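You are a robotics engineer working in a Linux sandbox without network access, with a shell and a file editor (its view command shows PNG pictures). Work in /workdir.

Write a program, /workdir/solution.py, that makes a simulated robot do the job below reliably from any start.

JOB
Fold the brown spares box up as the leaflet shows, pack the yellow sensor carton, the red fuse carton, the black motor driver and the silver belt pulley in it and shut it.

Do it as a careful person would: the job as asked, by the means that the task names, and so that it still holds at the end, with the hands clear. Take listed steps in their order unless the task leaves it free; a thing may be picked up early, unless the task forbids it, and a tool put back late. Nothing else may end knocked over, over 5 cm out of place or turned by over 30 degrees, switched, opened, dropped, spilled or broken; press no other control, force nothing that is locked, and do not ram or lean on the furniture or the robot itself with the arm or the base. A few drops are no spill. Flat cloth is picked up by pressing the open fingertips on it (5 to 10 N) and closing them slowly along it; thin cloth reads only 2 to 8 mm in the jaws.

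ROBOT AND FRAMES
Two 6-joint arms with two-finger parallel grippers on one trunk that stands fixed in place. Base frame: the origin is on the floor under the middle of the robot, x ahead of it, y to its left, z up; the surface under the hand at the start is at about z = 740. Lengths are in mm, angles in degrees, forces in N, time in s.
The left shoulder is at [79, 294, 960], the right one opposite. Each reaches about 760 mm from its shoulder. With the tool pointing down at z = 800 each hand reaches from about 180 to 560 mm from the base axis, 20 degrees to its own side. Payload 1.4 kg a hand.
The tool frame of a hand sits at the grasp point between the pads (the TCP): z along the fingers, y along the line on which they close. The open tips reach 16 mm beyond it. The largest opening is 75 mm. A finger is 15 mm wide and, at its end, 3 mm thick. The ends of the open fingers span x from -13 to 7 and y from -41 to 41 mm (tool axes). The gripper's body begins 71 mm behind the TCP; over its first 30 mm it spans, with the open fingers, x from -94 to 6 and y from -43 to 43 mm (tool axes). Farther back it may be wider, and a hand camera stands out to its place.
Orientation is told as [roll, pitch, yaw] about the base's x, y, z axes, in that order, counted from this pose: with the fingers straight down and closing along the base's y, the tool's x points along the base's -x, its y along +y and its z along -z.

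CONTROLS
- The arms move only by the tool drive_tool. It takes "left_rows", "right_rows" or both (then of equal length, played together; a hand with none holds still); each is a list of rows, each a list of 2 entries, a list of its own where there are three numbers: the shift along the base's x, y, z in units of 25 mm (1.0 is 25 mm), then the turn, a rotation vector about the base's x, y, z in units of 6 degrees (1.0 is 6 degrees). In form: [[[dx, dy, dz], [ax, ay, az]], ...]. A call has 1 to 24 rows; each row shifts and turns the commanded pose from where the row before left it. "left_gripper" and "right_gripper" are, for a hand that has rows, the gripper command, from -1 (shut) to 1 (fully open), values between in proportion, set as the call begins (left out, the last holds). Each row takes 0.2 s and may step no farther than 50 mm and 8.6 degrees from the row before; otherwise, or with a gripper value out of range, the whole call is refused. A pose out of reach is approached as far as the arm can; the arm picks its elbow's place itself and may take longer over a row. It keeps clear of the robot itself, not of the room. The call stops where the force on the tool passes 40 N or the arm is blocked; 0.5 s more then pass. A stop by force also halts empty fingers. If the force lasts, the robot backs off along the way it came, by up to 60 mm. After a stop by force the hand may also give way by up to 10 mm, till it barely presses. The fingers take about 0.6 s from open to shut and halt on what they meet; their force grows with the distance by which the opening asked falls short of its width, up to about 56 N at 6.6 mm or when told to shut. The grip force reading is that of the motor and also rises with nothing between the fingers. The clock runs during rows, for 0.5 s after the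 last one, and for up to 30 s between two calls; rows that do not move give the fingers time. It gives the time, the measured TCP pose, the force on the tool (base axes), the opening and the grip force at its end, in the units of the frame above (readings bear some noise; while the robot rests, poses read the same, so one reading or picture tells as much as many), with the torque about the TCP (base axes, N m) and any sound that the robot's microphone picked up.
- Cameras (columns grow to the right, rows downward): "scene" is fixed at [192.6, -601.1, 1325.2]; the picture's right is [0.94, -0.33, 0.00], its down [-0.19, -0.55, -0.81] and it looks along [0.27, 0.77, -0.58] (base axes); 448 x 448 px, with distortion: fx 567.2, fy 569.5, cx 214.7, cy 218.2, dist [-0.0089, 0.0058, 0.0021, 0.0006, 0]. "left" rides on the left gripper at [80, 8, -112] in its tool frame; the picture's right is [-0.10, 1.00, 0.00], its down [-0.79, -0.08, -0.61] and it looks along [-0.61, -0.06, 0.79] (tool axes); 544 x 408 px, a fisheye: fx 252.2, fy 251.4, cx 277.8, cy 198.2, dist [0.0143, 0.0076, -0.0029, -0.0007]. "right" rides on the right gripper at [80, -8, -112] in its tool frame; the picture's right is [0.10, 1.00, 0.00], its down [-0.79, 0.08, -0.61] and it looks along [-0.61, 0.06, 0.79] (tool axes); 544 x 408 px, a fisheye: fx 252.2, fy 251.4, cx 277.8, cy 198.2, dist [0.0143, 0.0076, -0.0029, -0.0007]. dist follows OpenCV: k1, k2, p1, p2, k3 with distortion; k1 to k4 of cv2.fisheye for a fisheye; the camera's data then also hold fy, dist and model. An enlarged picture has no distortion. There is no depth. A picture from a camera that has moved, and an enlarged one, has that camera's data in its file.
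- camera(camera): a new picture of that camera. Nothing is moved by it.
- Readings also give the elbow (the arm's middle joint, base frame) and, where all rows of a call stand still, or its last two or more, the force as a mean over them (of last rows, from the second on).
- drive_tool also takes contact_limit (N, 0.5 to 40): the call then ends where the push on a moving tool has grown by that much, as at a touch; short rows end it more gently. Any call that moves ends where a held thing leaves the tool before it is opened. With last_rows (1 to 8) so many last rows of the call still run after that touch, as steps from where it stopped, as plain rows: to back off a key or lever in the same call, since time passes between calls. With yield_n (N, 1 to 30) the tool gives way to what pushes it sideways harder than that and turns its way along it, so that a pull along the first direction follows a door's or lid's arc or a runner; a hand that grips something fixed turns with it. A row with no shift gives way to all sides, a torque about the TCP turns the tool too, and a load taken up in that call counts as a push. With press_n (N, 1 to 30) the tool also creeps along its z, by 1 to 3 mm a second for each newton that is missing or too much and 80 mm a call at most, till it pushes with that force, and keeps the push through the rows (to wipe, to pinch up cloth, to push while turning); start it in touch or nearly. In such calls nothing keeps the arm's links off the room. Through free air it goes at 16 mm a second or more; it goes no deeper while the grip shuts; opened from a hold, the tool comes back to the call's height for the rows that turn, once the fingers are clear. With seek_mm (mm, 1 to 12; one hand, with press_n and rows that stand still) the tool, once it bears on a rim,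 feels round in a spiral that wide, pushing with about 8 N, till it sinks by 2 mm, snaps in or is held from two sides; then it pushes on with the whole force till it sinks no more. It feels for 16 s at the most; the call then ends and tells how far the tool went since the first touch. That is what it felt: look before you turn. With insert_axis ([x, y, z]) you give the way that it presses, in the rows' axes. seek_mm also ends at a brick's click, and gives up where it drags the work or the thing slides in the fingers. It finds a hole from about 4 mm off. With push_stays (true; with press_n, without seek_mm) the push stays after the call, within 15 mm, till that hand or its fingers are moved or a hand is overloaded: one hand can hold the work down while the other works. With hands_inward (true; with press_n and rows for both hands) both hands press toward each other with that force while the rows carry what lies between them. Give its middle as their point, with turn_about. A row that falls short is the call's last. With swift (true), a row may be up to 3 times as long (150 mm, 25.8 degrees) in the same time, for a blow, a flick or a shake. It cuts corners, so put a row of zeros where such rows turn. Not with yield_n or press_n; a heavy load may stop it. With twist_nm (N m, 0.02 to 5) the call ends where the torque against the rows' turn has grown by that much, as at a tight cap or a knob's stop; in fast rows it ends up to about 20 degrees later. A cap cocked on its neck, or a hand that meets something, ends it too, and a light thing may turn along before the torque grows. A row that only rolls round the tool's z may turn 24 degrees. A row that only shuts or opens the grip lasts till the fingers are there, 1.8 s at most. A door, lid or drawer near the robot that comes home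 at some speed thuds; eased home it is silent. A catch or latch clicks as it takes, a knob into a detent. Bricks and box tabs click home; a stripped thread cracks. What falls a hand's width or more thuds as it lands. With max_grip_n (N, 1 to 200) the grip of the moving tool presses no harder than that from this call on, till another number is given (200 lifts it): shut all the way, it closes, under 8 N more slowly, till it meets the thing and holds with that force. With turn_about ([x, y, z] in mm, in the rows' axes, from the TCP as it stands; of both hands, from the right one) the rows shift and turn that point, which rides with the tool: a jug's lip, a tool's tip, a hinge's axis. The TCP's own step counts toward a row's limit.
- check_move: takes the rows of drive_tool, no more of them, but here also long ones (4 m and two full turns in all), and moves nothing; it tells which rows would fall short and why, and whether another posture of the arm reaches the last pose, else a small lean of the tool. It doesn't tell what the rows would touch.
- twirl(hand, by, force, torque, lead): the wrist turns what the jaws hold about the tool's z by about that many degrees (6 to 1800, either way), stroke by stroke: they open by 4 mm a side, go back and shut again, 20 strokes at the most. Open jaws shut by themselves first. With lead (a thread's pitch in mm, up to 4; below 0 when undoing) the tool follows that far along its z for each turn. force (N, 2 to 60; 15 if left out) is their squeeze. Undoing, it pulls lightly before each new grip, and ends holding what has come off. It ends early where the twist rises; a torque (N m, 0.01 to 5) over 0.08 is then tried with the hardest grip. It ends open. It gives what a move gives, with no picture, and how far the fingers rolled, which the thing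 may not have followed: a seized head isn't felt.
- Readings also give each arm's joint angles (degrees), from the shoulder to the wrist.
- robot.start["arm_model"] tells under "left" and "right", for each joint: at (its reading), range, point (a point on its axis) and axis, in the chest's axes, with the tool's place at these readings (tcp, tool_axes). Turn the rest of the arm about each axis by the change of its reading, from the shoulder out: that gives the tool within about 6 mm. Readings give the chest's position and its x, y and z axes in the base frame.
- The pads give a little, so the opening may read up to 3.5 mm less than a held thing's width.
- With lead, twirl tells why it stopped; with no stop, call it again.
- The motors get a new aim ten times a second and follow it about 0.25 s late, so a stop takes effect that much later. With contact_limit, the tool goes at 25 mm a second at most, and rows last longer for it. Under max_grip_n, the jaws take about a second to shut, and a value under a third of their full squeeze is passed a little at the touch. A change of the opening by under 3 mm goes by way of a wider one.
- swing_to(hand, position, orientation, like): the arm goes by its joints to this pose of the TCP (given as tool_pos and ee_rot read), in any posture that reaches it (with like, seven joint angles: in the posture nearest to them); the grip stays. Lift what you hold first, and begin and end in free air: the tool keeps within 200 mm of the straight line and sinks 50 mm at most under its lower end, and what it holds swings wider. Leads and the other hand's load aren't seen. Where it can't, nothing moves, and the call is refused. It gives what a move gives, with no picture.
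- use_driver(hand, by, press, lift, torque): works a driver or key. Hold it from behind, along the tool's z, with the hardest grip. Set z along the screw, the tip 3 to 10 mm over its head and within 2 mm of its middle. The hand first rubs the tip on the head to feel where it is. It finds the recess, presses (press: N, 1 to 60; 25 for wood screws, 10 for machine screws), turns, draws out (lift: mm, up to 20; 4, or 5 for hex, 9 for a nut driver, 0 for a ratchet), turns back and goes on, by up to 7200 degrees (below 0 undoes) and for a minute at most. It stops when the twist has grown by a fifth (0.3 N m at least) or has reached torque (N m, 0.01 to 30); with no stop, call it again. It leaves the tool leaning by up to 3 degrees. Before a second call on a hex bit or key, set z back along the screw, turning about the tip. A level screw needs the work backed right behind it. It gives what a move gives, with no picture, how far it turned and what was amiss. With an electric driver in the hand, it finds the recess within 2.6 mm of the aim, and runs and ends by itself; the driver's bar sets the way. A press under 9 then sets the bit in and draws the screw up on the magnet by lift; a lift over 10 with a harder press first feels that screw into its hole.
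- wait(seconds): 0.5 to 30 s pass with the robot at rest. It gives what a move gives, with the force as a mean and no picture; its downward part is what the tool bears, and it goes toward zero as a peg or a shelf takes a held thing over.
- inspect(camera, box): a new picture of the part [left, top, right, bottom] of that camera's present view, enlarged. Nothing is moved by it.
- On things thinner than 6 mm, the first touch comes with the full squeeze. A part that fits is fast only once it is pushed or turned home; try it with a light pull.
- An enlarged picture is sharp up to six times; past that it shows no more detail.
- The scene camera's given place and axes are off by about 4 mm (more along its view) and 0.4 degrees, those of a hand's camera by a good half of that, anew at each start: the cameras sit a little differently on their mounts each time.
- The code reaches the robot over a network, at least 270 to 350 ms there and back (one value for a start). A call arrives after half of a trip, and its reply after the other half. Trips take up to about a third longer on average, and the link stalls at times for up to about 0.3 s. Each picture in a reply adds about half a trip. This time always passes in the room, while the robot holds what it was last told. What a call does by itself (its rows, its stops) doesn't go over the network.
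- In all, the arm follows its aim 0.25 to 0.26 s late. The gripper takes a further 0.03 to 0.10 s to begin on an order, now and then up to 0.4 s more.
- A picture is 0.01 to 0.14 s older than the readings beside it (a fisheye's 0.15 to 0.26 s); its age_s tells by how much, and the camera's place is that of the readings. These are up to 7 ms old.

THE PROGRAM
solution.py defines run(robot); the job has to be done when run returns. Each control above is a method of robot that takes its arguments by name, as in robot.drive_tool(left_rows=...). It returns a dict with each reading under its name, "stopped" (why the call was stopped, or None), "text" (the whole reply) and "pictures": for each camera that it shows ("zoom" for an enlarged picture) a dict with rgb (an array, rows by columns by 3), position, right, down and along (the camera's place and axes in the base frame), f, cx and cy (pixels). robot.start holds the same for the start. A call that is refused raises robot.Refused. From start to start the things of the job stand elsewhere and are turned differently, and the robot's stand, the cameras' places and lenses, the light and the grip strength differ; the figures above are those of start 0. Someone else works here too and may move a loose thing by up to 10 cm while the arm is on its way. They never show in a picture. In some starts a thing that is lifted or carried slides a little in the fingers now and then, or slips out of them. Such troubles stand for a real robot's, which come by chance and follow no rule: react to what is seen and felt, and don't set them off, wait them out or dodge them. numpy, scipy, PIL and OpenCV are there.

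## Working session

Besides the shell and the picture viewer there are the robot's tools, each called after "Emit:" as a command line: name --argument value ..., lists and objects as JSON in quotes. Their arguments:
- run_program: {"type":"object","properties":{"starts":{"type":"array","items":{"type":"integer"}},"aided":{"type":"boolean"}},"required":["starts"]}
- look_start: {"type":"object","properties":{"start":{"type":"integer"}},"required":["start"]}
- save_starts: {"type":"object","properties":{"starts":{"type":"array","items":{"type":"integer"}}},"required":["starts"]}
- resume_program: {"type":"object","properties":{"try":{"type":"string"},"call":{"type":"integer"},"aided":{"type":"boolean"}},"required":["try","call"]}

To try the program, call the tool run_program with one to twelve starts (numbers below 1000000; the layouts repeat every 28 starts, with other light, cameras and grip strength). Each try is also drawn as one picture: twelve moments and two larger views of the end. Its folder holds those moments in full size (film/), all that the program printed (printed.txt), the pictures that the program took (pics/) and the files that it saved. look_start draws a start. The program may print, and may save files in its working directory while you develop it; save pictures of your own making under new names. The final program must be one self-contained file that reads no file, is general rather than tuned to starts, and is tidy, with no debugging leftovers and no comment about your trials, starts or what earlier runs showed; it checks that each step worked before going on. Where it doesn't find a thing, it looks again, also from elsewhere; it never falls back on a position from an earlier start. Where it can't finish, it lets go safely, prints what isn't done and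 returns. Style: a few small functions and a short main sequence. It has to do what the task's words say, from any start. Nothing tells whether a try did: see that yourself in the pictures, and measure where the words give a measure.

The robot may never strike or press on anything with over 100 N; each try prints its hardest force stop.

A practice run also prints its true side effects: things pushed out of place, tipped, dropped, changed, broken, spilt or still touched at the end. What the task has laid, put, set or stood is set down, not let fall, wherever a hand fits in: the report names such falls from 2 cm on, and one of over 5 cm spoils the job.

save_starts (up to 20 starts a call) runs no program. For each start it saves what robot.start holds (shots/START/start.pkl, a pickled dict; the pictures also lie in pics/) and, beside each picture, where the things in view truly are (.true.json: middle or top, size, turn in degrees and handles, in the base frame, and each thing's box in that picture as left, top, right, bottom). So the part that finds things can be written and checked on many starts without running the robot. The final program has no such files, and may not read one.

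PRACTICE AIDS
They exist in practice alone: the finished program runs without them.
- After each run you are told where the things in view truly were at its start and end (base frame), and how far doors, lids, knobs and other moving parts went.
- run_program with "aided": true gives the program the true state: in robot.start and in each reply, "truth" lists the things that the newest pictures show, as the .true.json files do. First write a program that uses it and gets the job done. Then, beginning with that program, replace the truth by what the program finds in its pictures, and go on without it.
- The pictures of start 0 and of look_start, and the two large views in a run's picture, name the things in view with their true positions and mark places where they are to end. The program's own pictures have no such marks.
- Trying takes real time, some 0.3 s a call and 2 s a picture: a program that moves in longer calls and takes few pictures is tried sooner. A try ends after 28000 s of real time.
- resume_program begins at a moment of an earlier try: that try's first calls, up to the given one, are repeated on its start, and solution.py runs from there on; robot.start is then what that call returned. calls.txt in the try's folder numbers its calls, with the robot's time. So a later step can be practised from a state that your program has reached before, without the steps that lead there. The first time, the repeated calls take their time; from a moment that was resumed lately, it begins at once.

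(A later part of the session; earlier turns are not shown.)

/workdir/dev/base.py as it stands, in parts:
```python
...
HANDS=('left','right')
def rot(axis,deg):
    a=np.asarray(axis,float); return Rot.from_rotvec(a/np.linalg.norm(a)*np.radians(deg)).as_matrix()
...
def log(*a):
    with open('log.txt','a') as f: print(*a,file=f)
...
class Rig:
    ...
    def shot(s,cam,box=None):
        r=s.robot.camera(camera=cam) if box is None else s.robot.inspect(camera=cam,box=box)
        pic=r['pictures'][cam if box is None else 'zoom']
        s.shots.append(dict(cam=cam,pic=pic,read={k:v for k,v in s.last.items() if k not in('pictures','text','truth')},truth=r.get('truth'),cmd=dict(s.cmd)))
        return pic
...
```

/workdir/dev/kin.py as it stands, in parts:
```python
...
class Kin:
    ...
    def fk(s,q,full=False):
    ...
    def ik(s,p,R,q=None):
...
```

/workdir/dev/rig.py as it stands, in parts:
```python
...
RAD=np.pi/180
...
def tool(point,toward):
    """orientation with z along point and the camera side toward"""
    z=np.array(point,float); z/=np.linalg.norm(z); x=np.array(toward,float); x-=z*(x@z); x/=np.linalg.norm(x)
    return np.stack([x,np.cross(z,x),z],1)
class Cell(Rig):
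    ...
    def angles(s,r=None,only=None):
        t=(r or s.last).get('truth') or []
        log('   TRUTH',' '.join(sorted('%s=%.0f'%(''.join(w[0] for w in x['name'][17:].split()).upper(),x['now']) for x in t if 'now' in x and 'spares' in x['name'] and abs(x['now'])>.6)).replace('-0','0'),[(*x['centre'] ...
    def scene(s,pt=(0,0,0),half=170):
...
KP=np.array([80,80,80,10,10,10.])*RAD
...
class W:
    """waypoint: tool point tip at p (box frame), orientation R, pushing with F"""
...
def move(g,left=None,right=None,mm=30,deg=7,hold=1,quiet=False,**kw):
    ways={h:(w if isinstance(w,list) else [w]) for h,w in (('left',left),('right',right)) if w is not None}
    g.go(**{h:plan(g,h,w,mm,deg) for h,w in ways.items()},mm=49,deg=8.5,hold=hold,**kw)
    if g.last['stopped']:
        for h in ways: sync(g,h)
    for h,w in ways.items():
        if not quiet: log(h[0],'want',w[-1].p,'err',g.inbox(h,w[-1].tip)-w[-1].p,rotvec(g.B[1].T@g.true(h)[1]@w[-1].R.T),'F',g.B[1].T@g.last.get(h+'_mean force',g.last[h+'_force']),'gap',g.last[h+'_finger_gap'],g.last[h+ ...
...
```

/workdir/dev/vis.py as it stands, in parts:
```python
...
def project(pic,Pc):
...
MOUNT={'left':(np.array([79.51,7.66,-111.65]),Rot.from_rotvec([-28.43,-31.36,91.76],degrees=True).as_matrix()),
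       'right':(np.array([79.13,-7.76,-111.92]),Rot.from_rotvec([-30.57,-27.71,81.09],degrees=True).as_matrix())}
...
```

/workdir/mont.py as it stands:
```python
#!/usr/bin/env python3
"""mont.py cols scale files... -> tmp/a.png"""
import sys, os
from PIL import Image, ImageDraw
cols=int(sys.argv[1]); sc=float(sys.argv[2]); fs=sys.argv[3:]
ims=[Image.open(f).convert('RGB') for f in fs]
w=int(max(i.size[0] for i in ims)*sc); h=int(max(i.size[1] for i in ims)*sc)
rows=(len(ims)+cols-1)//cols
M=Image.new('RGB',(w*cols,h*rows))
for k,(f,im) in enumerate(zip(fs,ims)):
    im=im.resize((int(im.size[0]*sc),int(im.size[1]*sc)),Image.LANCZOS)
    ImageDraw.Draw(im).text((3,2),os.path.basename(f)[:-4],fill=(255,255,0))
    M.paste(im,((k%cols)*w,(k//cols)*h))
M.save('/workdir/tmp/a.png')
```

Emit:
resume_program --try "016_start8" --call 36 --aided true

```text
start 8: the program crashed; ended at 120 s after 17 calls; force stops 0; side effects: spares box is still touched; spares box right side is still touched; spares box left side is still touched; picture: runs/017_start8/film.png
truly, at the start (base frame, mm): brown spares box middle [341.0, 157.0, 741.0], turned -167.0 degrees; yellow sensor carton middle [568.0, 211.0, 750.0], turned 4.0 degrees; brown spares box inside top [341.0, 155.0, 743.0], turned -167.0 degrees; red fuse carton middle [578.0, -61.0, 750.0], turned -129.0 degrees; black motor driver middle [530.0, -191.0, 749.0], turned 4.0 degrees; silver belt pulley middle [590.0, 90.0, 750.0], turned -145.0 degrees; yellow plug middle [253.0, -421.0, 746.0], turned -90.0 degrees; yellow plug middle [253.0, -461.0, 746.0], turned -90.0 degrees; yellow plug middle [253.0, -381.0, 746.0], turned -90.0 degrees; yellow plug middle [253.0, -341.0, 746.0],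 turned -90.0 degrees; brown spares box right side middle [234.0, 133.0, 741.0], turned to -0.0 degrees (shut 90.0, open 0.0); yellow lead middle [410.0, -422.0, 743.0]; yellow lead middle [410.0, -462.0, 743.0]; yellow lead middle [410.0, -382.0, 743.0]; brown spares box front wall middle [318.0, 257.0, 741.0], turned to -0.0 degrees (shut 90.0, open 0.0); brown spares box right front ear middle [211.0, 233.0, 741.0], turned to -0.0 degrees (shut 90.0, open 0.0)
truly, at the end (base frame, mm): brown spares box middle [339.0, 158.0, 741.0], turned -167.0 degrees; yellow sensor carton middle [568.0, 211.0, 750.0], turned 4.0 degrees; brown spares box inside top [339.0, 156.0, 743.0], turned -167.0 degrees; red fuse carton middle [578.0, -61.0, 750.0], turned -129.0 degrees; black motor driver middle [530.0, -191.0, 749.0], turned 4.0 degrees; silver belt pulley middle [590.0, 90.0, 750.0], turned -145.0 degrees; brown spares box right side middle [232.0, 133.0, 741.0], turned to -0.1 degrees (shut 90.0, open 0.0); brown spares box left side middle [402.0, 172.0, 759.0], turned to 138.0 degrees (shut 90.0, open 0.0); brown spares box right back ear middle [255.0, 34.0, 742.0], turned to 0.4 degrees (shut 90.0, open 0.0); brown spares box left front ear middle [382.0, 272.0, 761.0], turned to -7.1 degrees (shut 90.0, open 0.0); brown spares box front wall middle [316.0, 257.0, 742.0], turned to -0.0 degrees (shut 90.0, open 0.0); brown spares box back wall middle [361.0, 58.0, 741.0], turned to 0.1 degrees (shut 90.0, open 0.0); brown spares box wall top middle [310.0, 285.0, 742.0], turned to -0.0 degrees (shut 90.0, open 0.0); brown spares box left back ear middle [427.0, 73.0, 761.0], turned to -7.1 degrees (shut 90.0, open 0.0); brown spares box right front ear middle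 [209.0, 233.0, 742.0], turned to 0.1 degrees (shut 90.0, open 0.0); brown spares box inner wall middle [303.0, 313.0, 742.0], turned to -0.0 degrees (shut 90.0, open 0.0)
truly, parts that move: brown spares box right side turns from 90 (shut) to 0 (open) degrees: -0 at the start, -0.1 to -0 on the way, -0.1 at the end; brown spares box front wall turns from 90 (shut) to 0 (open) degrees: -0 at the start, -0 to -0 on the way, -0 at the end; brown spares box right front ear turns from 90 (shut) to 0 (open) degrees: -0 at the start, -0 to 0.1 on the way, 0.1 at the end; brown spares box left side turns from 90 (shut) to 0 (open) degrees: 9.7 at the start, 9.7 to 138 on the way, 138 at the end; brown spares box right back ear turns from 90 (shut) to 0 (open) degrees: 0.2 at the start, 0.2 to 0.4 on the way, 0.4 at the end; brown spares box left front ear turns from 90 (shut) to 0 (open) degrees: -0 at the start, -7.1 to -0 on the way, -7.1 at the end; brown spares box back wall turns from 90 (shut) to 0 (open) degrees: 0.1 at the start, 0.1 to 0.1 on the way, 0.1 at the end; brown spares box left back ear turns from 90 (shut) to 0 (open) degrees: 0 at the start, -7.1 to 0 on the way, -7.1 at the end
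Traceback (most recent call last):
  File "solution.py", line 22, in run
    sweep(75,130); sweep(130,145); sweep(145,160); g.shot('right'); sweep(160,120); free(80)
                                   ~~~~~^^^^^^^^^
  File "solution.py", line 17, in sweep
    g.move(left=[W(at(a),*S,F=F(a),n=2) for a in np.linspace(a0,a1,int(abs(a1-a0)/8)+2)],hold=2); g.angles()
    ~~~~~~^^^^^^^^^^^^^^^^^^^^^^^^^^^^^^^^^^^^^^^^^^^^^^^^^^^^^^^^^^^^^^^^^^^^^^^^^^^^^^^^^^^^^^
  File "/workdir/dev/rig.py", line 112, in move
    g.go(**{h:plan(g,h,w,mm,deg) for h,w in ways.items()},mm=49,deg=8.5,hold=hold,**kw)
    ~~~~^^^^^^^^^^^^^^^^^^^^^^^^^^^^^^^^^^^^^^^^^^^^^^^^^^^^^^^^^^^^^^^^^^^^^^^^^^^^^^^
  File "/workdir/dev/base.py", line 37, in go
    if short or 'short' in s.last['text']: log([l for l in s.last['text'].split('\n') if 'short' in l],list(k for k in s.last if '_' not in k)); s.save(); raise RuntimeError('short')
                                                                                                                                                           ^^^^^^^^^^^^^^^^^^^^^^^^^^^
RuntimeError: short
```

```bash
cd /workdir; ./lg | cut -c1-200; tail -2 runs/016*/calls.txt
```

```text
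/workdir/runs/017_start8
l want [140. 10. 4.] err [-2.3 2. -1.6] [0.3 0.3 -0.1] F [0.7 -0.6 1.5] gap 40.2 0.0
l want [107.2 10. 30.5] err [-4.7 3.8 -3.4] [0.9 0.9 0.1] F [8. -2.7 -2.1] gap 40.2 1.6
 TRUTH LS=65 [(339.0, 158.0, 741.0, -167.0, 0)]
l want [90.9 10. 37.7] err [-2.7 3.4 -5.3] [0.5 0.6 0.2] F [8.9 -1.4 -2.9] gap 40.3 3.0
 TRUTH LS=84 [(339.0, 158.0, 741.0, -167.0, 0)]
l want [78.1 10. 38.2] err [-6.3 3.6 -7.9] [0.9 1.2 0.1] F [8.9 -2.1 -2.] gap 40.3 2.9
 TRUTH LS=115 [(339.0, 158.0, 741.0, -167.0, 0)]
l want [90.9 10. 37.7] err [-18.3 3.9 0.9] [1.4 3.6 0.4] F [-2.4 2.5 0.8] gap 40.1 0.9
 TRUTH LS=110 [(339.0, 158.0, 741.0, -167.0, 0)]
l want [103.3 10. 32.6] err [-18.5 4.2 5.3] [1.3 3.8 0.3] F [-3.2 2.3 1.7] gap 40.3 0.4
 TRUTH LS=93 [(339.0, 158.0, 741.0, -167.0, 0)]
l want [129.2 10. 25.2] err [-5.3 2. 1.7] [0.7 0.9 -0.] F [-5.6 2.2 1.5] gap 39.9 0.1
 TRUTH LS=62 [(339.0, 158.0, 741.0, -167.0, 0)]
l want [78.1 10. 38.2] err [-14.7 6.6 -4.8] [1.5 3. 0.6] F [7. -1.7 -1.1] gap 40.2 1.8
 TRUTH LS=124 [(339.0, 158.0, 741.0, -167.0, 0)]
l want [68.7 10. 35.7] err [-12.1 6.8 -5.5] [1.2 2.6 0.6] F [8.2 -1.4 -0.3] gap 40.4 2.2
 TRUTH LBE=-1 LFE=-1 LS=135 [(339.0, 158.0, 741.0, -167.0, 0)]
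l want [60.4 10. 30.8] err [-4.3 6.9 -0.5] [1.2 2.7 0.6] F [8.2 -1.2 0.1] gap 40.4 2.2
 TRUTH LBE=-1 LFE=-1 LS=135 [(339.0, 158.0, 741.0, -167.0, 0)]
l want [78.1 10. 38.2] err [-31.4 9.8 7.] [3. 8.7 1.] F [-4.6 2.3 0.7] gap 40.1 0.0
 TRUTH LBE=-1 LFE=-1 LS=78 [(339.0, 158.0, 741.0, -167.0, 0)]
l want [118.3 10. 32.6] err [3.9 1.1 11.6] [0.9 1.2 0.3] F [-5.3 1.5 1.] gap 40.1 0.1
 TRUTH LBE=-1 LFE=-1 LS=62 [(339.0, 158.0, 741.0, -167.0, 0)]
l want [60.4 10. 30.8] err [-12.1 11.1 4.4] [2.1 4.8 1.2] F [7.4 -0.8 1.7] gap 40.1 1.3
 TRUTH LBE=-5 LFE=-5 LS=137 [(339.0, 158.0, 741.0, -167.0, 0)]
l want [53.6 10. 24.] err [-6.8 11.4 11.] [1.9 4.8 1.2] F [7.3 -1. 2.3] gap 40.1 1.5
 TRUTH LBE=-7 LFE=-7 LS=138 [(339.0, 158.0, 741.0, -167.0, 0)]
['left hand out of reach, approached as far as the arm can: row 3 (row 3: the arm would meet the other arm; short by 4.0 mm and 0.0 degrees)'] ['stopped', 'text', 't', 'left hand out of reach, approac
056_right 065_right 
35 67.3 s wait
36 78.1 s wait
```

```bash
cd /workdir; cat runs/015*/calls.txt | sed -n 8,12p; cat > solution.py <<'EOF'
import sys; sys.path.insert(0,'/workdir/dev')
from rig import *
G=lambda gap: gap/37.5-1
def scoop(s,phi,gap,cam):
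    R=tool([-s*np.sin(phi*RAD),0,-np.cos(phi*RAD)],[0,cam,0])
    return R,(0,np.sign(R[0,1])*s*gap/2,15.5)
def run(robot):
    t0=time.time()
    g=Cell(robot,'/workdir/runs/015_start8/s0.pkl')
    S=scoop(1,10,40,1); f=4
    g.move(left=W([134.5,10,0],*S,F=[-f-2,0,-2],n=4),hold=1); g.angles()
    for a in (8,16,24,32,40,48,56,64):
        c,n=np.cos(a*RAD),np.sin(a*RAD); t=.5+a/50
        g.move(left=W([84+50.5*c,10,50.5*n],*S,F=[-f*c-t*n,0,-f*n+t*c],n=3),hold=1); g.angles()
    log(time.time()-t0)
EOF
```

```text
8 12.4 s camera
9 14.9 s drive_tool
10 17.2 s drive_tool
11 17.6 s camera
12 18.0 s camera
```

Emit:
resume_program --try "015_start8" --call 9 --aided true

```text
start 8: the program ran to its end; ended at 29 s after 9 calls; force stops 0; side effects: spares box is still touched; spares box right side is still touched; picture: runs/018_start8/film.png
truly, at the start (base frame, mm): brown spares box middle [341.0, 157.0, 741.0], turned -167.0 degrees; yellow sensor carton middle [568.0, 211.0, 750.0], turned 4.0 degrees; brown spares box inside top [341.0, 155.0, 743.0], turned -167.0 degrees; red fuse carton middle [578.0, -61.0, 750.0], turned -129.0 degrees; black motor driver middle [530.0, -191.0, 749.0], turned 4.0 degrees; silver belt pulley middle [590.0, 90.0, 750.0], turned -145.0 degrees; yellow plug middle [253.0, -421.0, 746.0], turned -90.0 degrees; yellow plug middle [253.0, -461.0, 746.0], turned -90.0 degrees; yellow plug middle [253.0, -381.0, 746.0], turned -90.0 degrees; yellow plug middle [253.0, -341.0, 746.0], turned -90.0 degrees; brown spares box right side middle [234.0, 133.0, 741.0], turned to -0.0 degrees (shut 90.0, open 0.0); yellow lead middle [410.0, -422.0, 743.0]; yellow lead middle [410.0, -462.0, 743.0];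 yellow lead middle [410.0, -382.0, 743.0]; brown spares box front wall middle [318.0, 257.0, 741.0], turned to -0.0 degrees (shut 90.0, open 0.0); brown spares box right front ear middle [211.0, 233.0, 741.0], turned to -0.0 degrees (shut 90.0, open 0.0)
truly, at the end (base frame, mm): brown spares box middle [341.0, 157.0, 741.0], turned -167.0 degrees; yellow sensor carton middle [568.0, 211.0, 750.0], turned 4.0 degrees; brown spares box inside top [341.0, 155.0, 743.0], turned -167.0 degrees; red fuse carton middle [578.0, -61.0, 750.0], turned -129.0 degrees; black motor driver middle [530.0, -191.0, 749.0], turned 4.0 degrees; silver belt pulley middle [590.0, 90.0, 750.0], turned -145.0 degrees; brown spares box right side middle [234.0, 133.0, 741.0], turned to -0.1 degrees (shut 90.0, open 0.0); brown spares box left side middle [448.0, 181.0, 742.0], turned to 0.1 degrees (shut 90.0, open 0.0); brown spares box right back ear middle [256.0, 34.0, 742.0], turned to 0.2 degrees (shut 90.0, open 0.0); brown spares box left front ear middle [425.0, 281.0, 742.0], turned to -0.0 degrees (shut 90.0, open 0.0); brown spares box back wall middle [363.0, 57.0, 741.0], turned to 0.1 degrees (shut 90.0, open 0.0); brown spares box front wall middle [318.0, 257.0, 742.0], turned to -0.0 degrees (shut 90.0, open 0.0); brown spares box right front ear middle [211.0, 233.0, 742.0], turned to 0.1 degrees (shut 90.0, open 0.0); brown spares box wall top middle [312.0, 285.0, 742.0], turned to -0.0 degrees (shut 90.0, open 0.0); brown spares box left back ear middle [470.0, 82.0, 742.0], turned to 0.0 degrees (shut 90.0, open 0.0); brown spares box inner wall middle [306.0, 313.0, 742.0], turned to -0.0 degrees (shut 90.0, open 0.0)
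truly, parts that move: brown spares box right side turns from 90 (shut) to 0 (open) degrees: -0 at the start, -0.1 to -0 on the way, -0.1 at the end; brown spares box front wall turns from 90 (shut) to 0 (open) degrees: -0 at the start, -0 to -0 on the way, -0 at the end; brown spares box right front ear turns from 90 (shut) to 0 (open) degrees: -0 at the start, -0 to 0.1 on the way, 0.1 at the end; brown spares box lid turns from 90 (shut) to 0 (open) degrees: 0 at the start, 0 to 0 on the way, 0 at the end; brown spares box left front ear turns from 90 (shut) to 0 (open) degrees: -0 at the start, -0 to -0 on the way, -0 at the end; brown spares box wall top turns from 90 (shut) to 0 (open) degrees: -0 at the start, -0 to -0 on the way, -0 at the end; brown spares box back wall turns from 90 (shut) to 0 (open) degrees: -0 at the start, -0 to 0.1 on the way, 0.1 at the end; brown spares box inner wall turns from 90 (shut) to 0 (open) degrees: -0 at the start, -0 to -0 on the way, -0 at the end
```

```bash
cd /workdir; ./lg | cut -c1-200
```

```text
/workdir/runs/018_start8
l want [134.5 10. 0.] err [2.2 1.8 -0.1] [0.2 -0.7 0.3] F [11.3 -2.6 1.4] gap 40.6 3.4
 TRUTH [(341.0, 157.0, 741.0, -167.0, 0)]
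l want [134. 10. 7.] err [1.5 1.9 -6.9] [0.1 -0.4 0.3] F [5.8 0.8 -2.4] gap 40.6 2.0
 TRUTH [(341.0, 157.0, 741.0, -167.0, 0)]
l want [132.5 10. 13.9] err [2.8 1.8 -9.2] [0.1 -0.5 0.3] F [9.7 -1.4 -1.9] gap 40.6 2.8
 TRUTH LS=5 [(341.0, 157.0, 741.0, -167.0, 0)]
l want [130.1 10. 20.5] err [-35.8 10.9 -8.5] [2.8 7.2 0.9] F [4. -1.8 -1.6] gap 39.9 0.0
 TRUTH [(341.0, 157.0, 741.0, -167.0, 0)]
l want [126.8 10. 26.8] err [-34.3 11. -9.3] [2.6 7.2 1.1] F [4.4 -2.2 -2.9] gap 39.9 0.0
 TRUTH [(341.0, 157.0, 741.0, -167.0, 0)]
l want [122.7 10. 32.5] err [-33.3 9.5 -9.8] [2.6 7. 1.1] F [5.6 -2.8 -1.6] gap 39.9 0.0
 TRUTH [(341.0, 157.0, 741.0, -167.0, 0)]
l want [117.8 10. 37.5] err [-33.5 9.5 -10.5] [2.3 7.3 1.2] F [5.3 -2.7 -2.] gap 39.9 0.1
 TRUTH [(341.0, 157.0, 741.0, -167.0, 0)]
l want [112.2 10. 41.9] err [-33.5 10.2 -10.2] [2.4 7.5 1.] F [5.1 -2.3 -1.5] gap 39.9 0.0
 TRUTH [(341.0, 157.0, 741.0, -167.0, 0)]
l want [106.1 10. 45.4] err [-30.9 7.5 -12.4] [1.7 6.7 1.] F [5.6 -2.2 -0.9] gap 39.9 0.1
 TRUTH [(341.0, 157.0, 741.0, -167.0, 0)]
17.735288619995117ls: cannot access '/workdir/runs/018_start8/pics': No such file or directory
```

```bash
cd /workdir; sed -i "s/'%s=%.0f'/'%s=%.1f'/; s/\.replace('-0','0')//" dev/rig.py; cat > solution.py <<'EOF'
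import sys; sys.path.insert(0,'/workdir/dev')
from rig import *
G=lambda gap: gap/37.5-1
def scoop(s,phi,gap,cam):
    R=tool([-s*np.sin(phi*RAD),0,-np.cos(phi*RAD)],[0,cam,0])
    return R,(0,np.sign(R[0,1])*s*gap/2,15.5)
def zoom(g,h,tip,half=22):
    pic=g.robot.start['pictures'].get(h) or pickle.load(open('/workdir/shots/8/start.pkl','rb'))['pictures'][h]
    c,C=MOUNT[h]; x=project(pic,(np.array(tip)-c)@C)
    g.shot(h,[int(x[0]-half),int(x[1]-half),int(x[0]+half),int(x[1]+half)])
def run(robot):
    g=Cell(robot,'/workdir/runs/015_start8/s0.pkl'); robot.start.setdefault('pictures',{})
    S=scoop(1,10,40,1); f=4
    zoom(g,'left',S[1])
    g.move(left=W([134.5,10,0],*S,F=[-f-2,0,-2],n=4),hold=1); g.angles(); zoom(g,'left',S[1])
    for a in (8,10,12,14,16,18,20,22):
        c,n=np.cos(a*RAD),np.sin(a*RAD); t=.5+a/50
        g.move(left=W([84+50.5*c,10,50.5*n],*S,F=[-f*c-t*n,0,-f*n+t*c],n=2),hold=0); g.angles(); zoom(g,'left',S[1])
EOF
```

```text
(no output)
```

Emit:
resume_program --try "015_start8" --call 9 --aided true

```text
start 8: the program ran to its end; ended at 31 s after 19 calls; force stops 0; side effects: spares box is still touched; spares box right side is still touched; spares box left side is still touched; picture: runs/019_start8/film.png
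truly, at the start (base frame, mm): brown spares box middle [341.0, 157.0, 741.0], turned -167.0 degrees; yellow sensor carton middle [568.0, 211.0, 750.0], turned 4.0 degrees; brown spares box inside top [341.0, 155.0, 743.0], turned -167.0 degrees; red fuse carton middle [578.0, -61.0, 750.0], turned -129.0 degrees; black motor driver middle [530.0, -191.0, 749.0], turned 4.0 degrees; silver belt pulley middle [590.0, 90.0, 750.0], turned -145.0 degrees; yellow plug middle [253.0, -421.0, 746.0], turned -90.0 degrees; yellow plug middle [253.0, -461.0, 746.0], turned -90.0 degrees; yellow plug middle [253.0, -381.0, 746.0], turned -90.0 degrees; yellow plug middle [253.0, -341.0, 746.0], turned -90.0 degrees; brown spares box right side middle [234.0, 133.0, 741.0], turned to -0.0 degrees (shut 90.0, open 0.0); yellow lead middle [410.0, -422.0, 743.0]; yellow lead middle [410.0, -462.0, 743.0]; yellow lead middle [410.0, -382.0, 743.0]; brown spares box front wall middle [318.0, 257.0, 741.0], turned to -0.0 degrees (shut 90.0, open 0.0); brown spares box right front ear middle [211.0, 233.0, 741.0], turned to -0.0 degrees (shut 90.0, open 0.0)
truly, at the end (base frame, mm): brown spares box middle [340.0, 157.0, 741.0], turned -167.0 degrees; yellow sensor carton middle [568.0, 211.0, 750.0], turned 4.0 degrees; brown spares box inside top [341.0, 155.0, 743.0], turned -167.0 degrees; red fuse carton middle [578.0, -61.0, 750.0], turned -129.0 degrees; black motor driver middle [530.0, -191.0, 749.0], turned 4.0 degrees; silver belt pulley middle [590.0, 90.0, 750.0], turned -145.0 degrees; brown spares box left side middle [447.0, 181.0, 745.0], turned to 7.8 degrees (shut 90.0, open 0.0); brown spares box right side middle [233.0, 133.0, 741.0], turned to -0.0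 degrees (shut 90.0, open 0.0); brown spares box right back ear middle [256.0, 34.0, 742.0], turned to 0.2 degrees (shut 90.0, open 0.0); brown spares box left front ear middle [425.0, 281.0, 745.0], turned to -0.0 degrees (shut 90.0, open 0.0); brown spares box back wall middle [363.0, 57.0, 741.0], turned to 0.1 degrees (shut 90.0, open 0.0); brown spares box left back ear middle [469.0, 82.0, 745.0], turned to 0.0 degrees (shut 90.0, open 0.0); brown spares box right front ear middle [211.0, 233.0, 742.0], turned to 0.1 degrees (shut 90.0, open 0.0); brown spares box front wall middle [318.0, 257.0, 742.0], turned to -0.0 degrees (shut 90.0, open 0.0); brown spares box wall top middle [312.0, 285.0, 742.0], turned to -0.0 degrees (shut 90.0, open 0.0); brown spares box right lid wing middle [288.0, -62.0, 741.0], turned to 0.0 degrees (shut 90.0, open 0.0)
truly, parts that move: brown spares box right side turns from 90 (shut) to 0 (open) degrees: -0 at the start, -0.1 to -0 on the way, -0 at the end; brown spares box front wall turns from 90 (shut) to 0 (open) degrees: -0 at the start, -0 to -0 on the way, -0 at the end; brown spares box right front ear turns from 90 (shut) to 0 (open) degrees: -0 at the start, -0 to 0.1 on the way, 0.1 at the end; brown spares box left side turns from 90 (shut) to 0 (open) degrees: 0 at the start, 0 to 7.8 on the way, 7.8 at the end; brown spares box right back ear turns from 90 (shut) to 0 (open) degrees: 0.1 at the start, 0.1 to 0.2 on the way, 0.2 at the end; brown spares box left front ear turns from 90 (shut) to 0 (open) degrees: -0 at the start, -0 to -0 on the way, -0 at the end; brown spares box back wall turns from 90 (shut) to 0 (open) degrees: 0.1 at the start, 0.1 to 0.1 on the way, 0.1 at the end; brown spares box left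 back ear turns from 90 (shut) to 0 (open) degrees: 0 at the start, 0 to 0 on the way, 0 at the end
```

```bash
cd /workdir; ./lg | cut -c1-200; d=$(ls -d runs/* | tail -1); ./mont.py 5 0.7 $d/pics/*zoom.png
```

```text
/workdir/runs/019_start8
l want [134.5 10. 0.] err [2.3 1.6 -0.2] [0.3 -0.6 0.3] F [10.5 -0.7 2.5] gap 40.3 2.7
 TRUTH [(341.0, 157.0, 741.0, -167.0, 0)]
l want [134. 10. 7.] err [1.5 1.6 -6.] [0.2 -0.4 0.3] F [9.4 -0.7 -2.2] gap 40.2 2.5
 TRUTH LS=1.1 [(341.0, 157.0, 741.0, -167.0, 0)]
l want [133.7 10. 8.8] err [1.9 1.7 -6.4] [0.2 -0.4 0.3] F [10.6 -2. -2.9] gap 40.2 2.5
 TRUTH LS=2.7 [(341.0, 157.0, 741.0, -167.0, 0)]
l want [133.4 10. 10.5] err [1.9 2. -6.3] [0.1 -0.5 0.3] F [10.1 -2.2 -2.4] gap 40.7 2.4
 TRUTH LS=4.8 [(341.0, 157.0, 741.0, -167.0, 0)]
l want [133. 10. 12.2] err [2.3 1.7 -6.3] [0.1 -0.7 0.3] F [10.7 -2.6 -2.3] gap 40.7 3.1
 TRUTH LS=6.5 [(341.0, 157.0, 741.0, -167.0, 0)]
l want [132.5 10. 13.9] err [2.8 1.8 -8.] [0.1 -0.7 0.3] F [6.6 0.2 -3.4] gap 40.7 2.8
 TRUTH LS=6.5 [(341.0, 157.0, 741.0, -167.0, 0)]
l want [132. 10. 15.6] err [3.3 1.8 -9.5] [0.1 -0.7 0.3] F [7.5 0.4 -3.7] gap 40.7 2.8
 TRUTH LS=6.7 [(341.0, 157.0, 741.0, -167.0, 0)]
l want [131.5 10. 17.3] err [3.8 1.7 -10.8] [0.1 -0.7 0.2] F [7.5 -0.4 -3.8] gap 40.7 3.1
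 TRUTH LS=6.9 [(340.0, 157.0, 741.0, -167.0, 0)]
l want [130.8 10. 18.9] err [4. 1.9 -11.5] [0.1 -0.7 0.2] F [9.4 -0.8 -3.2] gap 40.7 2.8
 TRUTH LS=7.7 [(340.0, 157.0, 741.0, -167.0, 0)]
014_zoom 016_zoom 019_zoom 021_zoom 023_zoom 026_zoom 028_zoom 030_zoom 032_zoom 035_zoom 
```

View /workdir/tmp/a.png

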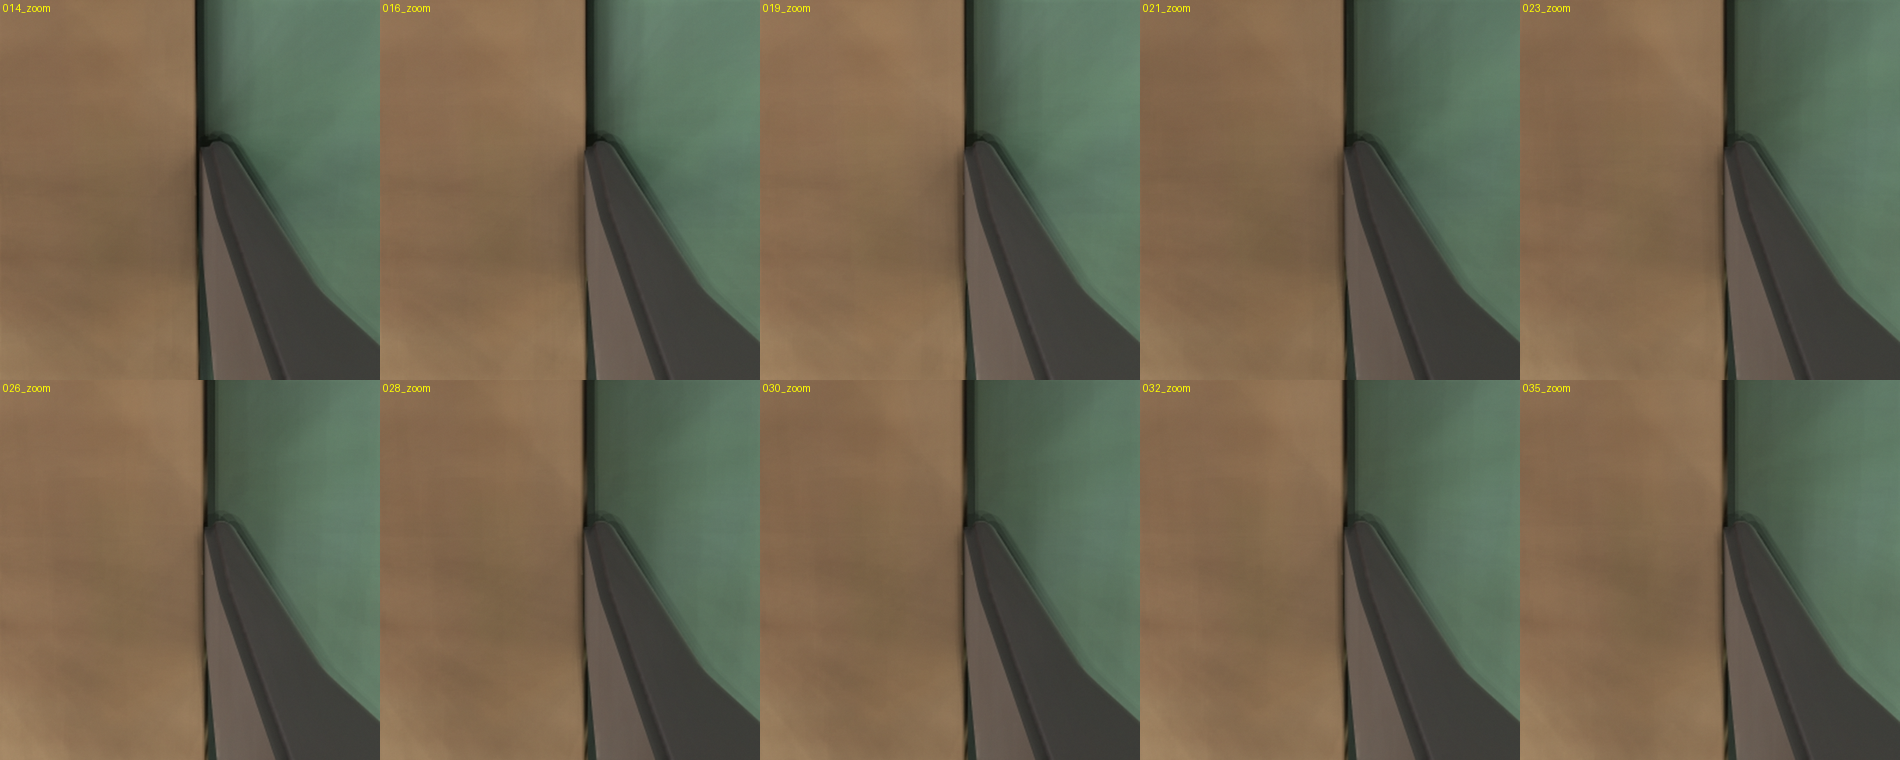

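```bash
cd /workdir; cat > tmp/lag.py <<'EOF'
import sys; sys.path.insert(0,'dev')
from rig import *
import glob
d=pickle.load(open(glob.glob(f'runs/{sys.argv[1]}*/shots.pkl')[0],'rb'))
K={h:Kin(pickle.load(open('shots/8/start.pkl','rb'))['arm_model'][h]) for h in HANDS}
np.set_printoptions(precision=2)
for h,cmd,rd,q,F,T in d['rec']:
    if h!='left': continue
    q=np.array(q)[J]; qr=K[h].ik(*rd,q)[0]; qc=K[h].ik(*cmd,q)[0]; Jm=K[h].fk(q,True)[2]
    tau=-(Jm[:3].T@F/RAD/1000+Jm[3:].T@T)
    print('q',q,'lag',qc-qr,'tau/KP',tau/KP)
EOF
python3 tmp/lag.py 015
```

```text
q [  7.1  11.8 108.1  56.5  79.2 -69.9] lag [-0.3   0.83  0.54 -0.55 -0.5  -0.33] tau/KP [-0.11  0.24  0.15 -0.73  0.51 -0.41]
q [ 16.8  44.1  72.3  73.2  84.7 -65.2] lag [ 0.21  0.93 -0.92  0.71  0.68  0.42] tau/KP [ 0.15 -0.52 -1.27 -7.76  0.23 -1.05]
q [ 18.6  53.   69.7  66.2  84.8 -63.4] lag [ 0.34  1.13 -1.07 -0.33  0.11  0.25] tau/KP [ 0.22 -0.62 -1.31 -8.08 -0.25 -1.05]
q [ 18.6  56.9  72.5  60.3  84.7 -63.4] lag [ 0.37  2.1   0.63 -1.39 -0.44  0.17] tau/KP [ 0.25  1.61  0.82 -0.65 -1.55  0.07]
q [ 18.9  56.2  73.8  60.1  84.2 -63.2] lag [ 1.85  1.1   2.88 12.39 -6.83  2.73] tau/KP [ 1.62  2.07  3.13 16.4  -6.81  3.42]
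q [ 18.9  55.9  73.8  60.3  84.3 -63.2] lag [ 1.83 -0.25  2.25 15.04 -6.48  2.79] tau/KP [ 1.79  1.02  2.81 19.19 -6.71  3.97]
q [ 18.9  54.9  74.4  60.5  84.3 -63.2] lag [ 1.93 -0.24  2.14 15.57 -6.48  3.  ] tau/KP [ 1.64  0.95  2.76 18.95 -6.21  3.76]
q [ 18.9  53.9  74.6  61.3  84.3 -63.2] lag [ 2.05 -0.67  2.59 15.31 -6.63  3.12] tau/KP [ 1.82  1.03  2.87 19.41 -7.03  3.89]
q [ 21.3  51.4  78.3  75.   79.1 -60.5] lag [ 0.02  0.18  0.09  2.01 -1.62  0.67] tau/KP [ 0.02  0.01  0.19  1.61 -0.98  0.51]
q [ 18.6  54.3  69.3  66.7  84.3 -64.1] lag [-0.4   1.24 -0.78 -0.77  0.66 -0.38] tau/KP [ -0.1   -0.35  -1.38 -10.16   0.85  -1.86]
```

```bash
cd /workdir; cat > tmp/c.py <<'EOF'
import sys; sys.path.insert(0,'dev')
from rig import *
K=Kin(pickle.load(open('shots/8/start.pkl','rb'))['arm_model']['left'])
q=np.array([18.9,54.9,74.4,60.5,84.3,-63.2]); p,R,Jm,pt=K.fk(q,True); tip=np.array([0,20,15.5])*[1,1,1]
Q=rot([0,0,1],13); tip[1]*=np.sign((Q.T@R)[0,1])
Jt=Jm[:3]+np.cross(Jm[3:].T,R@tip).T*RAD
print(Q.T@Jt); 
C=Q.T@Jt@np.diag(1/KP)@Jt.T@Q/RAD/1000; np.set_printoptions(precision=2); print(C); print(np.linalg.inv(C))
for a in (24,40,64):
    c,n=np.cos(a*RAD),np.sin(a*RAD); t=.5+a/50; f=4; F=Q@[-f*c-t*n,0,-f*n+t*c]; tau=Jt.T@F/RAD/1000
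    p2,R2=K.fk(q+tau/KP); print(a,Q.T@(p2+R2@tip-p-R@tip))
EOF
python3 tmp/c.py; cat tmp/fr.py
```

```text
[[-3.4 -3.1 -5.4 -3.8  1.8 -0.7]
 [-6.5  2.   3.4  2.4  2.7  0.4]
 [ 0.  -6.9 -3.2  0.8  0.5  0.1]]
[[ 8.   -1.53  0.86]
 [-1.53  6.61  0.11]
 [ 0.86  0.11  2.69]]
[[ 0.14  0.03 -0.04]
 [ 0.03  0.16 -0.02]
 [-0.04 -0.02  0.39]]
24 [-32.85   6.33  -3.47]
40 [-32.42   6.03  -5.66]
64 [-29.25   5.07  -8.88]
import sys; sys.path.insert(0,'/workdir/dev')
from rig import *
D=pickle.load(open(sys.argv[1]+'/shots.pkl','rb'))
prev={h:np.array(D['start'][h+'_joint angles'])[J] for h in HANDS}
for h,cmd,rd,q,F,T in D['rec']:
    K=Kin(D['start']['arm_model'][h]); q=np.array(q)[J]
    qc=K.ik(*cmd,q)[0]; qr=K.ik(*rd,q)[0]
    Jm=K.fk(q,True)[2]; tau=Jm[:3].T@F/RAD/1000+Jm[3:].T@T
    print(h[0],'dq',(qc-prev[h]).round().astype(int),'lag',(qc-qr).round(1),'tau',np.round(tau*10).astype(int)); prev[h]=qc
```

```bash
cd /workdir; cat > solution.py <<'EOF'
import sys; sys.path.insert(0,'/workdir/dev')
from rig import *
G=lambda gap: gap/37.5-1
def ls(g): return [x['now'] for x in g.last['truth'] if x['name'].endswith('left side')][0]
def trial(g,phi,follow,f,roll=0,rows=1,top=48,down=3):
    gap=40; R=rot([1,0,0],roll)@tool([-np.sin(phi*RAD),0,-np.cos(phi*RAD)],[0,1,0]); T=(6.6*np.sign(roll)*np.sign(-R[2,0])*np.sign(roll) if roll else 0,np.sign(R[0,1])*gap/2,15.5)
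    g.move(left=[W([141,10,12],R,T),W([141,10,0],R,T,mm=5,F=[0,0,-down]),W([134.5,10,0],R,T,F=[-f-down*.8,0,-down],n=4)],hold=1)
    ws=[]
    for a in np.arange(4,top+1,4):
        c,n=np.cos(a*RAD),np.sin(a*RAD); t=.5+a/50
        ws.append(W([84+50.5*c,10,50.5*n+4],rot([0,1,0],-a*follow)@R,T,F=[-f*c-t*n,0,-f*n+t*c],n=rows))
    g.move(left=ws,hold=0); a=ls(g)
    g.move(left=[W(ws[-1].p+[0,0,15],R,T),W([145,10,55],R,T)],quiet=True)
    log('TRIAL',phi,follow,f,roll,rows,'held',a,'rest',ls(g)); return ls(g)>2
def run(robot):
    g=Cell(robot,'/workdir/runs/015_start8/s0.pkl')
    for v in ((10,0,4),(10,0,7),(5,0,5),(5,.5,5),(5,1,5)):
        if trial(g,*v): break
EOF
```

```text
(no output)
```

Emit:
resume_program --try "015_start8" --call 9 --aided true

```text
start 8: the program ran to its end; ended at 30 s after 6 calls; force stops 0; side effects: spares box is still touched; spares box right side is still touched; picture: runs/020_start8/film.png
truly, at the start (base frame, mm): brown spares box middle [341.0, 157.0, 741.0], turned -167.0 degrees; yellow sensor carton middle [568.0, 211.0, 750.0], turned 4.0 degrees; brown spares box inside top [341.0, 155.0, 743.0], turned -167.0 degrees; red fuse carton middle [578.0, -61.0, 750.0], turned -129.0 degrees; black motor driver middle [530.0, -191.0, 749.0], turned 4.0 degrees; silver belt pulley middle [590.0, 90.0, 750.0], turned -145.0 degrees; yellow plug middle [253.0, -421.0, 746.0], turned -90.0 degrees; yellow plug middle [253.0, -461.0, 746.0], turned -90.0 degrees; yellow plug middle [253.0, -381.0, 746.0], turned -90.0 degrees; yellow plug middle [253.0, -341.0, 746.0], turned -90.0 degrees; brown spares box right side middle [234.0, 133.0, 741.0], turned to -0.0 degrees (shut 90.0, open 0.0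); yellow lead middle [410.0, -422.0, 743.0]; yellow lead middle [410.0, -462.0, 743.0]; yellow lead middle [410.0, -382.0, 743.0]; brown spares box front wall middle [318.0, 257.0, 741.0], turned to -0.0 degrees (shut 90.0, open 0.0); brown spares box right front ear middle [211.0, 233.0, 741.0], turned to -0.0 degrees (shut 90.0, open 0.0)
truly, at the end (base frame, mm): brown spares box middle [341.0, 157.0, 741.0], turned -167.0 degrees; yellow sensor carton middle [568.0, 211.0, 750.0], turned 4.0 degrees; brown spares box inside top [341.0, 155.0, 743.0], turned -167.0 degrees; red fuse carton middle [578.0, -61.0, 750.0], turned -129.0 degrees; black motor driver middle [530.0, -191.0, 749.0], turned 4.0 degrees; silver belt pulley middle [590.0, 90.0, 750.0], turned -145.0 degrees; brown spares box right side middle [234.0, 133.0, 741.0], turned to -0.1 degrees (shut 90.0, open 0.0); brown spares box left side middle [448.0, 181.0, 743.0], turned to 2.6 degrees (shut 90.0, open 0.0); brown spares box right back ear middle [256.0, 34.0, 742.0], turned to 0.3 degrees (shut 90.0, open 0.0); brown spares box back wall middle [363.0, 57.0, 741.0], turned to 0.1 degrees (shut 90.0, open 0.0); brown spares box left front ear middle [425.0, 281.0, 743.0], turned to -0.0 degrees (shut 90.0, open 0.0); brown spares box right front ear middle [211.0, 233.0, 742.0], turned to 0.1 degrees (shut 90.0, open 0.0); brown spares box left back ear middle [470.0, 82.0, 743.0], turned to 0.0 degrees (shut 90.0, open 0.0); brown spares box front wall middle [318.0, 257.0, 742.0], turned to -0.0 degrees (shut 90.0, open 0.0); brown spares box right lid wing middle [288.0, -62.0, 742.0], turned to 0.0 degrees (shut 90.0, open 0.0); brown spares box wall top middle [312.0, 285.0, 742.0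], turned to -0.0 degrees (shut 90.0, open 0.0)
truly, parts that move: brown spares box right side turns from 90 (shut) to 0 (open) degrees: -0 at the start, -0.1 to -0 on the way, -0.1 at the end; brown spares box front wall turns from 90 (shut) to 0 (open) degrees: -0 at the start, -0 to -0 on the way, -0 at the end; brown spares box right front ear turns from 90 (shut) to 0 (open) degrees: -0 at the start, -0 to 0.1 on the way, 0.1 at the end; brown spares box left side turns from 90 (shut) to 0 (open) degrees: 0 at the start, 0 to 2.6 on the way, 2.6 at the end; brown spares box right back ear turns from 90 (shut) to 0 (open) degrees: 0.1 at the start, 0.1 to 0.3 on the way, 0.3 at the end; brown spares box left front ear turns from 90 (shut) to 0 (open) degrees: -0 at the start, -0 to -0 on the way, -0 at the end; brown spares box back wall turns from 90 (shut) to 0 (open) degrees: 0.1 at the start, 0.1 to 0.1 on the way, 0.1 at the end; brown spares box left back ear turns from 90 (shut) to 0 (open) degrees: 0 at the start, 0 to 0 on the way, 0 at the end
```

```bash
cd /workdir; ./lg | cut -c1-200
```

```text
/workdir/runs/020_start8
l want [134.5 10. 0.] err [2.4 -1.2 -0.3] [-0.4 -0.7 0.2] F [10. -1.7 2.1] gap 40.6 3.4
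l want [117.8 10. 41.5] err [-35.6 10.8 -10.] [2.6 7.8 1.] F [4.7 -1.8 -1.5] gap 40.0 0.2
TRIAL 10 0 4 0 1 held 0.4 rest 0.4
l want [134.5 10. 0.] err [3.7 1.3 0.2] [-0.2 -0.9 0.1] F [14.2 -0.6 1.9] gap 40.8 4.8
l want [117.8 10. 41.5] err [-51.9 10.7 -14.2] [3.1 11.2 1.4] F [4.2 -3.6 -1.6] gap 39.9 0.0
TRIAL 10 0 7 0 1 held 2.6 rest 2.6ls: cannot access '/workdir/runs/020_start8/pics': No such file or directory
```

```bash
cd /workdir; sed -i 's/for v in ((10,0,4).*/for v in ((0,0,5),(5,1,5),(0,1,7)):/' solution.py; sed -i 's/gap=40; R=rot/gap=40 if phi>4 else 0; R=rot/' solution.py; sed -i 's/for v in ((0,0,5).*/for v in ((5,0,5),(5,1,5),(5,1,8)):/' solution.py; cat >> lg <<'EOF'
EOF
sed -i 's#ls $d/pics |#ls $d/pics 2>/dev/null |#' lg
```

```text
(no output)
```

Emit:
resume_program --try "015_start8" --call 9 --aided true

```text
start 8: the program crashed; ended at 28 s after 5 calls; force stops 0; side effects: spares box right side is still touched; picture: runs/021_start8/film.png
truly, at the start (base frame, mm): brown spares box middle [341.0, 157.0, 741.0], turned -167.0 degrees; yellow sensor carton middle [568.0, 211.0, 750.0], turned 4.0 degrees; brown spares box inside top [341.0, 155.0, 743.0], turned -167.0 degrees; red fuse carton middle [578.0, -61.0, 750.0], turned -129.0 degrees; black motor driver middle [530.0, -191.0, 749.0], turned 4.0 degrees; silver belt pulley middle [590.0, 90.0, 750.0], turned -145.0 degrees; yellow plug middle [253.0, -421.0, 746.0], turned -90.0 degrees; yellow plug middle [253.0, -461.0, 746.0], turned -90.0 degrees; yellow plug middle [253.0, -381.0, 746.0], turned -90.0 degrees; yellow plug middle [253.0, -341.0, 746.0], turned -90.0 degrees; brown spares box right side middle [234.0, 133.0, 741.0], turned to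 -0.0 degrees (shut 90.0, open 0.0); yellow lead middle [410.0, -422.0, 743.0]; yellow lead middle [410.0, -462.0, 743.0]; yellow lead middle [410.0, -382.0, 743.0]; brown spares box front wall middle [318.0, 257.0, 741.0], turned to -0.0 degrees (shut 90.0, open 0.0); brown spares box right front ear middle [211.0, 233.0, 741.0], turned to -0.0 degrees (shut 90.0, open 0.0)
truly, at the end (base frame, mm): brown spares box middle [340.0, 158.0, 742.0], turned -167.0 degrees; yellow sensor carton middle [568.0, 211.0, 750.0], turned 4.0 degrees; brown spares box inside top [340.0, 156.0, 743.0], turned -167.0 degrees; red fuse carton middle [578.0, -61.0, 750.0], turned -129.0 degrees; black motor driver middle [530.0, -191.0, 749.0], turned 4.0 degrees; silver belt pulley middle [590.0, 90.0, 750.0], turned -145.0 degrees; brown spares box right side middle [233.0, 133.0, 741.0], turned to -0.2 degrees (shut 90.0, open 0.0); brown spares box left side middle [447.0, 182.0, 745.0], turned to 6.8 degrees (shut 90.0, open 0.0); brown spares box right back ear middle [256.0, 34.0, 742.0], turned to 1.5 degrees (shut 90.0, open 0.0); brown spares box left front ear middle [424.0, 282.0, 745.0], turned to -0.0 degrees (shut 90.0, open 0.0); brown spares box back wall middle [363.0, 58.0, 742.0], turned to 0.1 degrees (shut 90.0, open 0.0); brown spares box front wall middle [317.0, 257.0, 742.0], turned to -0.0 degrees (shut 90.0, open 0.0); brown spares box left back ear middle [469.0, 83.0, 745.0], turned to 0.1 degrees (shut 90.0, open 0.0); brown spares box right front ear middle [210.0, 233.0, 742.0], turned to 0.2 degrees (shut 90.0, open 0.0); brown spares box wall top middle [311.0, 285.0, 742.0], turned to -0.0 degrees (shut 90.0, open 0.0); brown spares box inner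 wall middle [304.0, 313.0, 742.0], turned to -0.0 degrees (shut 90.0, open 0.0)
truly, parts that move: brown spares box right side turns from 90 (shut) to 0 (open) degrees: -0 at the start, -0.2 to -0 on the way, -0.2 at the end; brown spares box front wall turns from 90 (shut) to 0 (open) degrees: -0 at the start, -0 to -0 on the way, -0 at the end; brown spares box right front ear turns from 90 (shut) to 0 (open) degrees: -0 at the start, -0 to 0.2 on the way, 0.2 at the end; brown spares box left side turns from 90 (shut) to 0 (open) degrees: 0 at the start, 0 to 6.8 on the way, 6.8 at the end; brown spares box right back ear turns from 90 (shut) to 0 (open) degrees: 0.1 at the start, 0.1 to 1.5 on the way, 1.5 at the end; brown spares box left front ear turns from 90 (shut) to 0 (open) degrees: -0 at the start, -0 to -0 on the way, -0 at the end; brown spares box back wall turns from 90 (shut) to 0 (open) degrees: 0.1 at the start, 0.1 to 0.1 on the way, 0.1 at the end; brown spares box left back ear turns from 90 (shut) to 0 (open) degrees: 0 at the start, 0 to 0.1 on the way, 0.1 at the end
Traceback (most recent call last):
  File "solution.py", line 18, in run
    if trial(g,*v): break
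       ~~~~~^^^^^^
  File "solution.py", line 12, in trial
    g.move(left=ws,hold=0); a=ls(g)
    ~~~~~~^^^^^^^^^^^^^^^^
  File "/workdir/dev/rig.py", line 112, in move
    g.go(**{h:plan(g,h,w,mm,deg) for h,w in ways.items()},mm=49,deg=8.5,hold=hold,**kw)
    ~~~~^^^^^^^^^^^^^^^^^^^^^^^^^^^^^^^^^^^^^^^^^^^^^^^^^^^^^^^^^^^^^^^^^^^^^^^^^^^^^^^
  File "/workdir/dev/base.py", line 37, in go
    if short or 'short' in s.last['text']: log([l for l in s.last['text'].split('\n') if 'short' in l],list(k for k in s.last if '_' not in k)); s.save(); raise RuntimeError('short')
                                                                                                                                                           ^^^^^^^^^^^^^^^^^^^^^^^^^^^
RuntimeError: short
```

```bash
cd /workdir; ./lg | cut -c1-200
```

```text
/workdir/runs/021_start8
l want [134.5 10. 0.] err [2.6 2.1 -0.2] [0.1 -0.8 0.2] F [11.8 -2.5 2.4] gap 40.8 4.2
l want [117.8 10. 41.5] err [-39. 14.1 -13.5] [3.3 8.5 1.3] F [4.3 -1.5 -1.5] gap 40.0 0.2
TRIAL 5 0 5 0 1 held 0.0 rest 0.0
l want [134.5 10. 0.] err [2.5 1.5 -0.] [0. -0.5 0.2] F [11.3 -0.4 2.2] gap 40.6 3.6
['left hand out of reach, approached as far as the arm can: row 11 (row 11: the arm would meet the other arm; short by 0.0 mm and 3.0 degrees)'] ['stopped', 'text', 't', 'left hand out of reach, appro
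```

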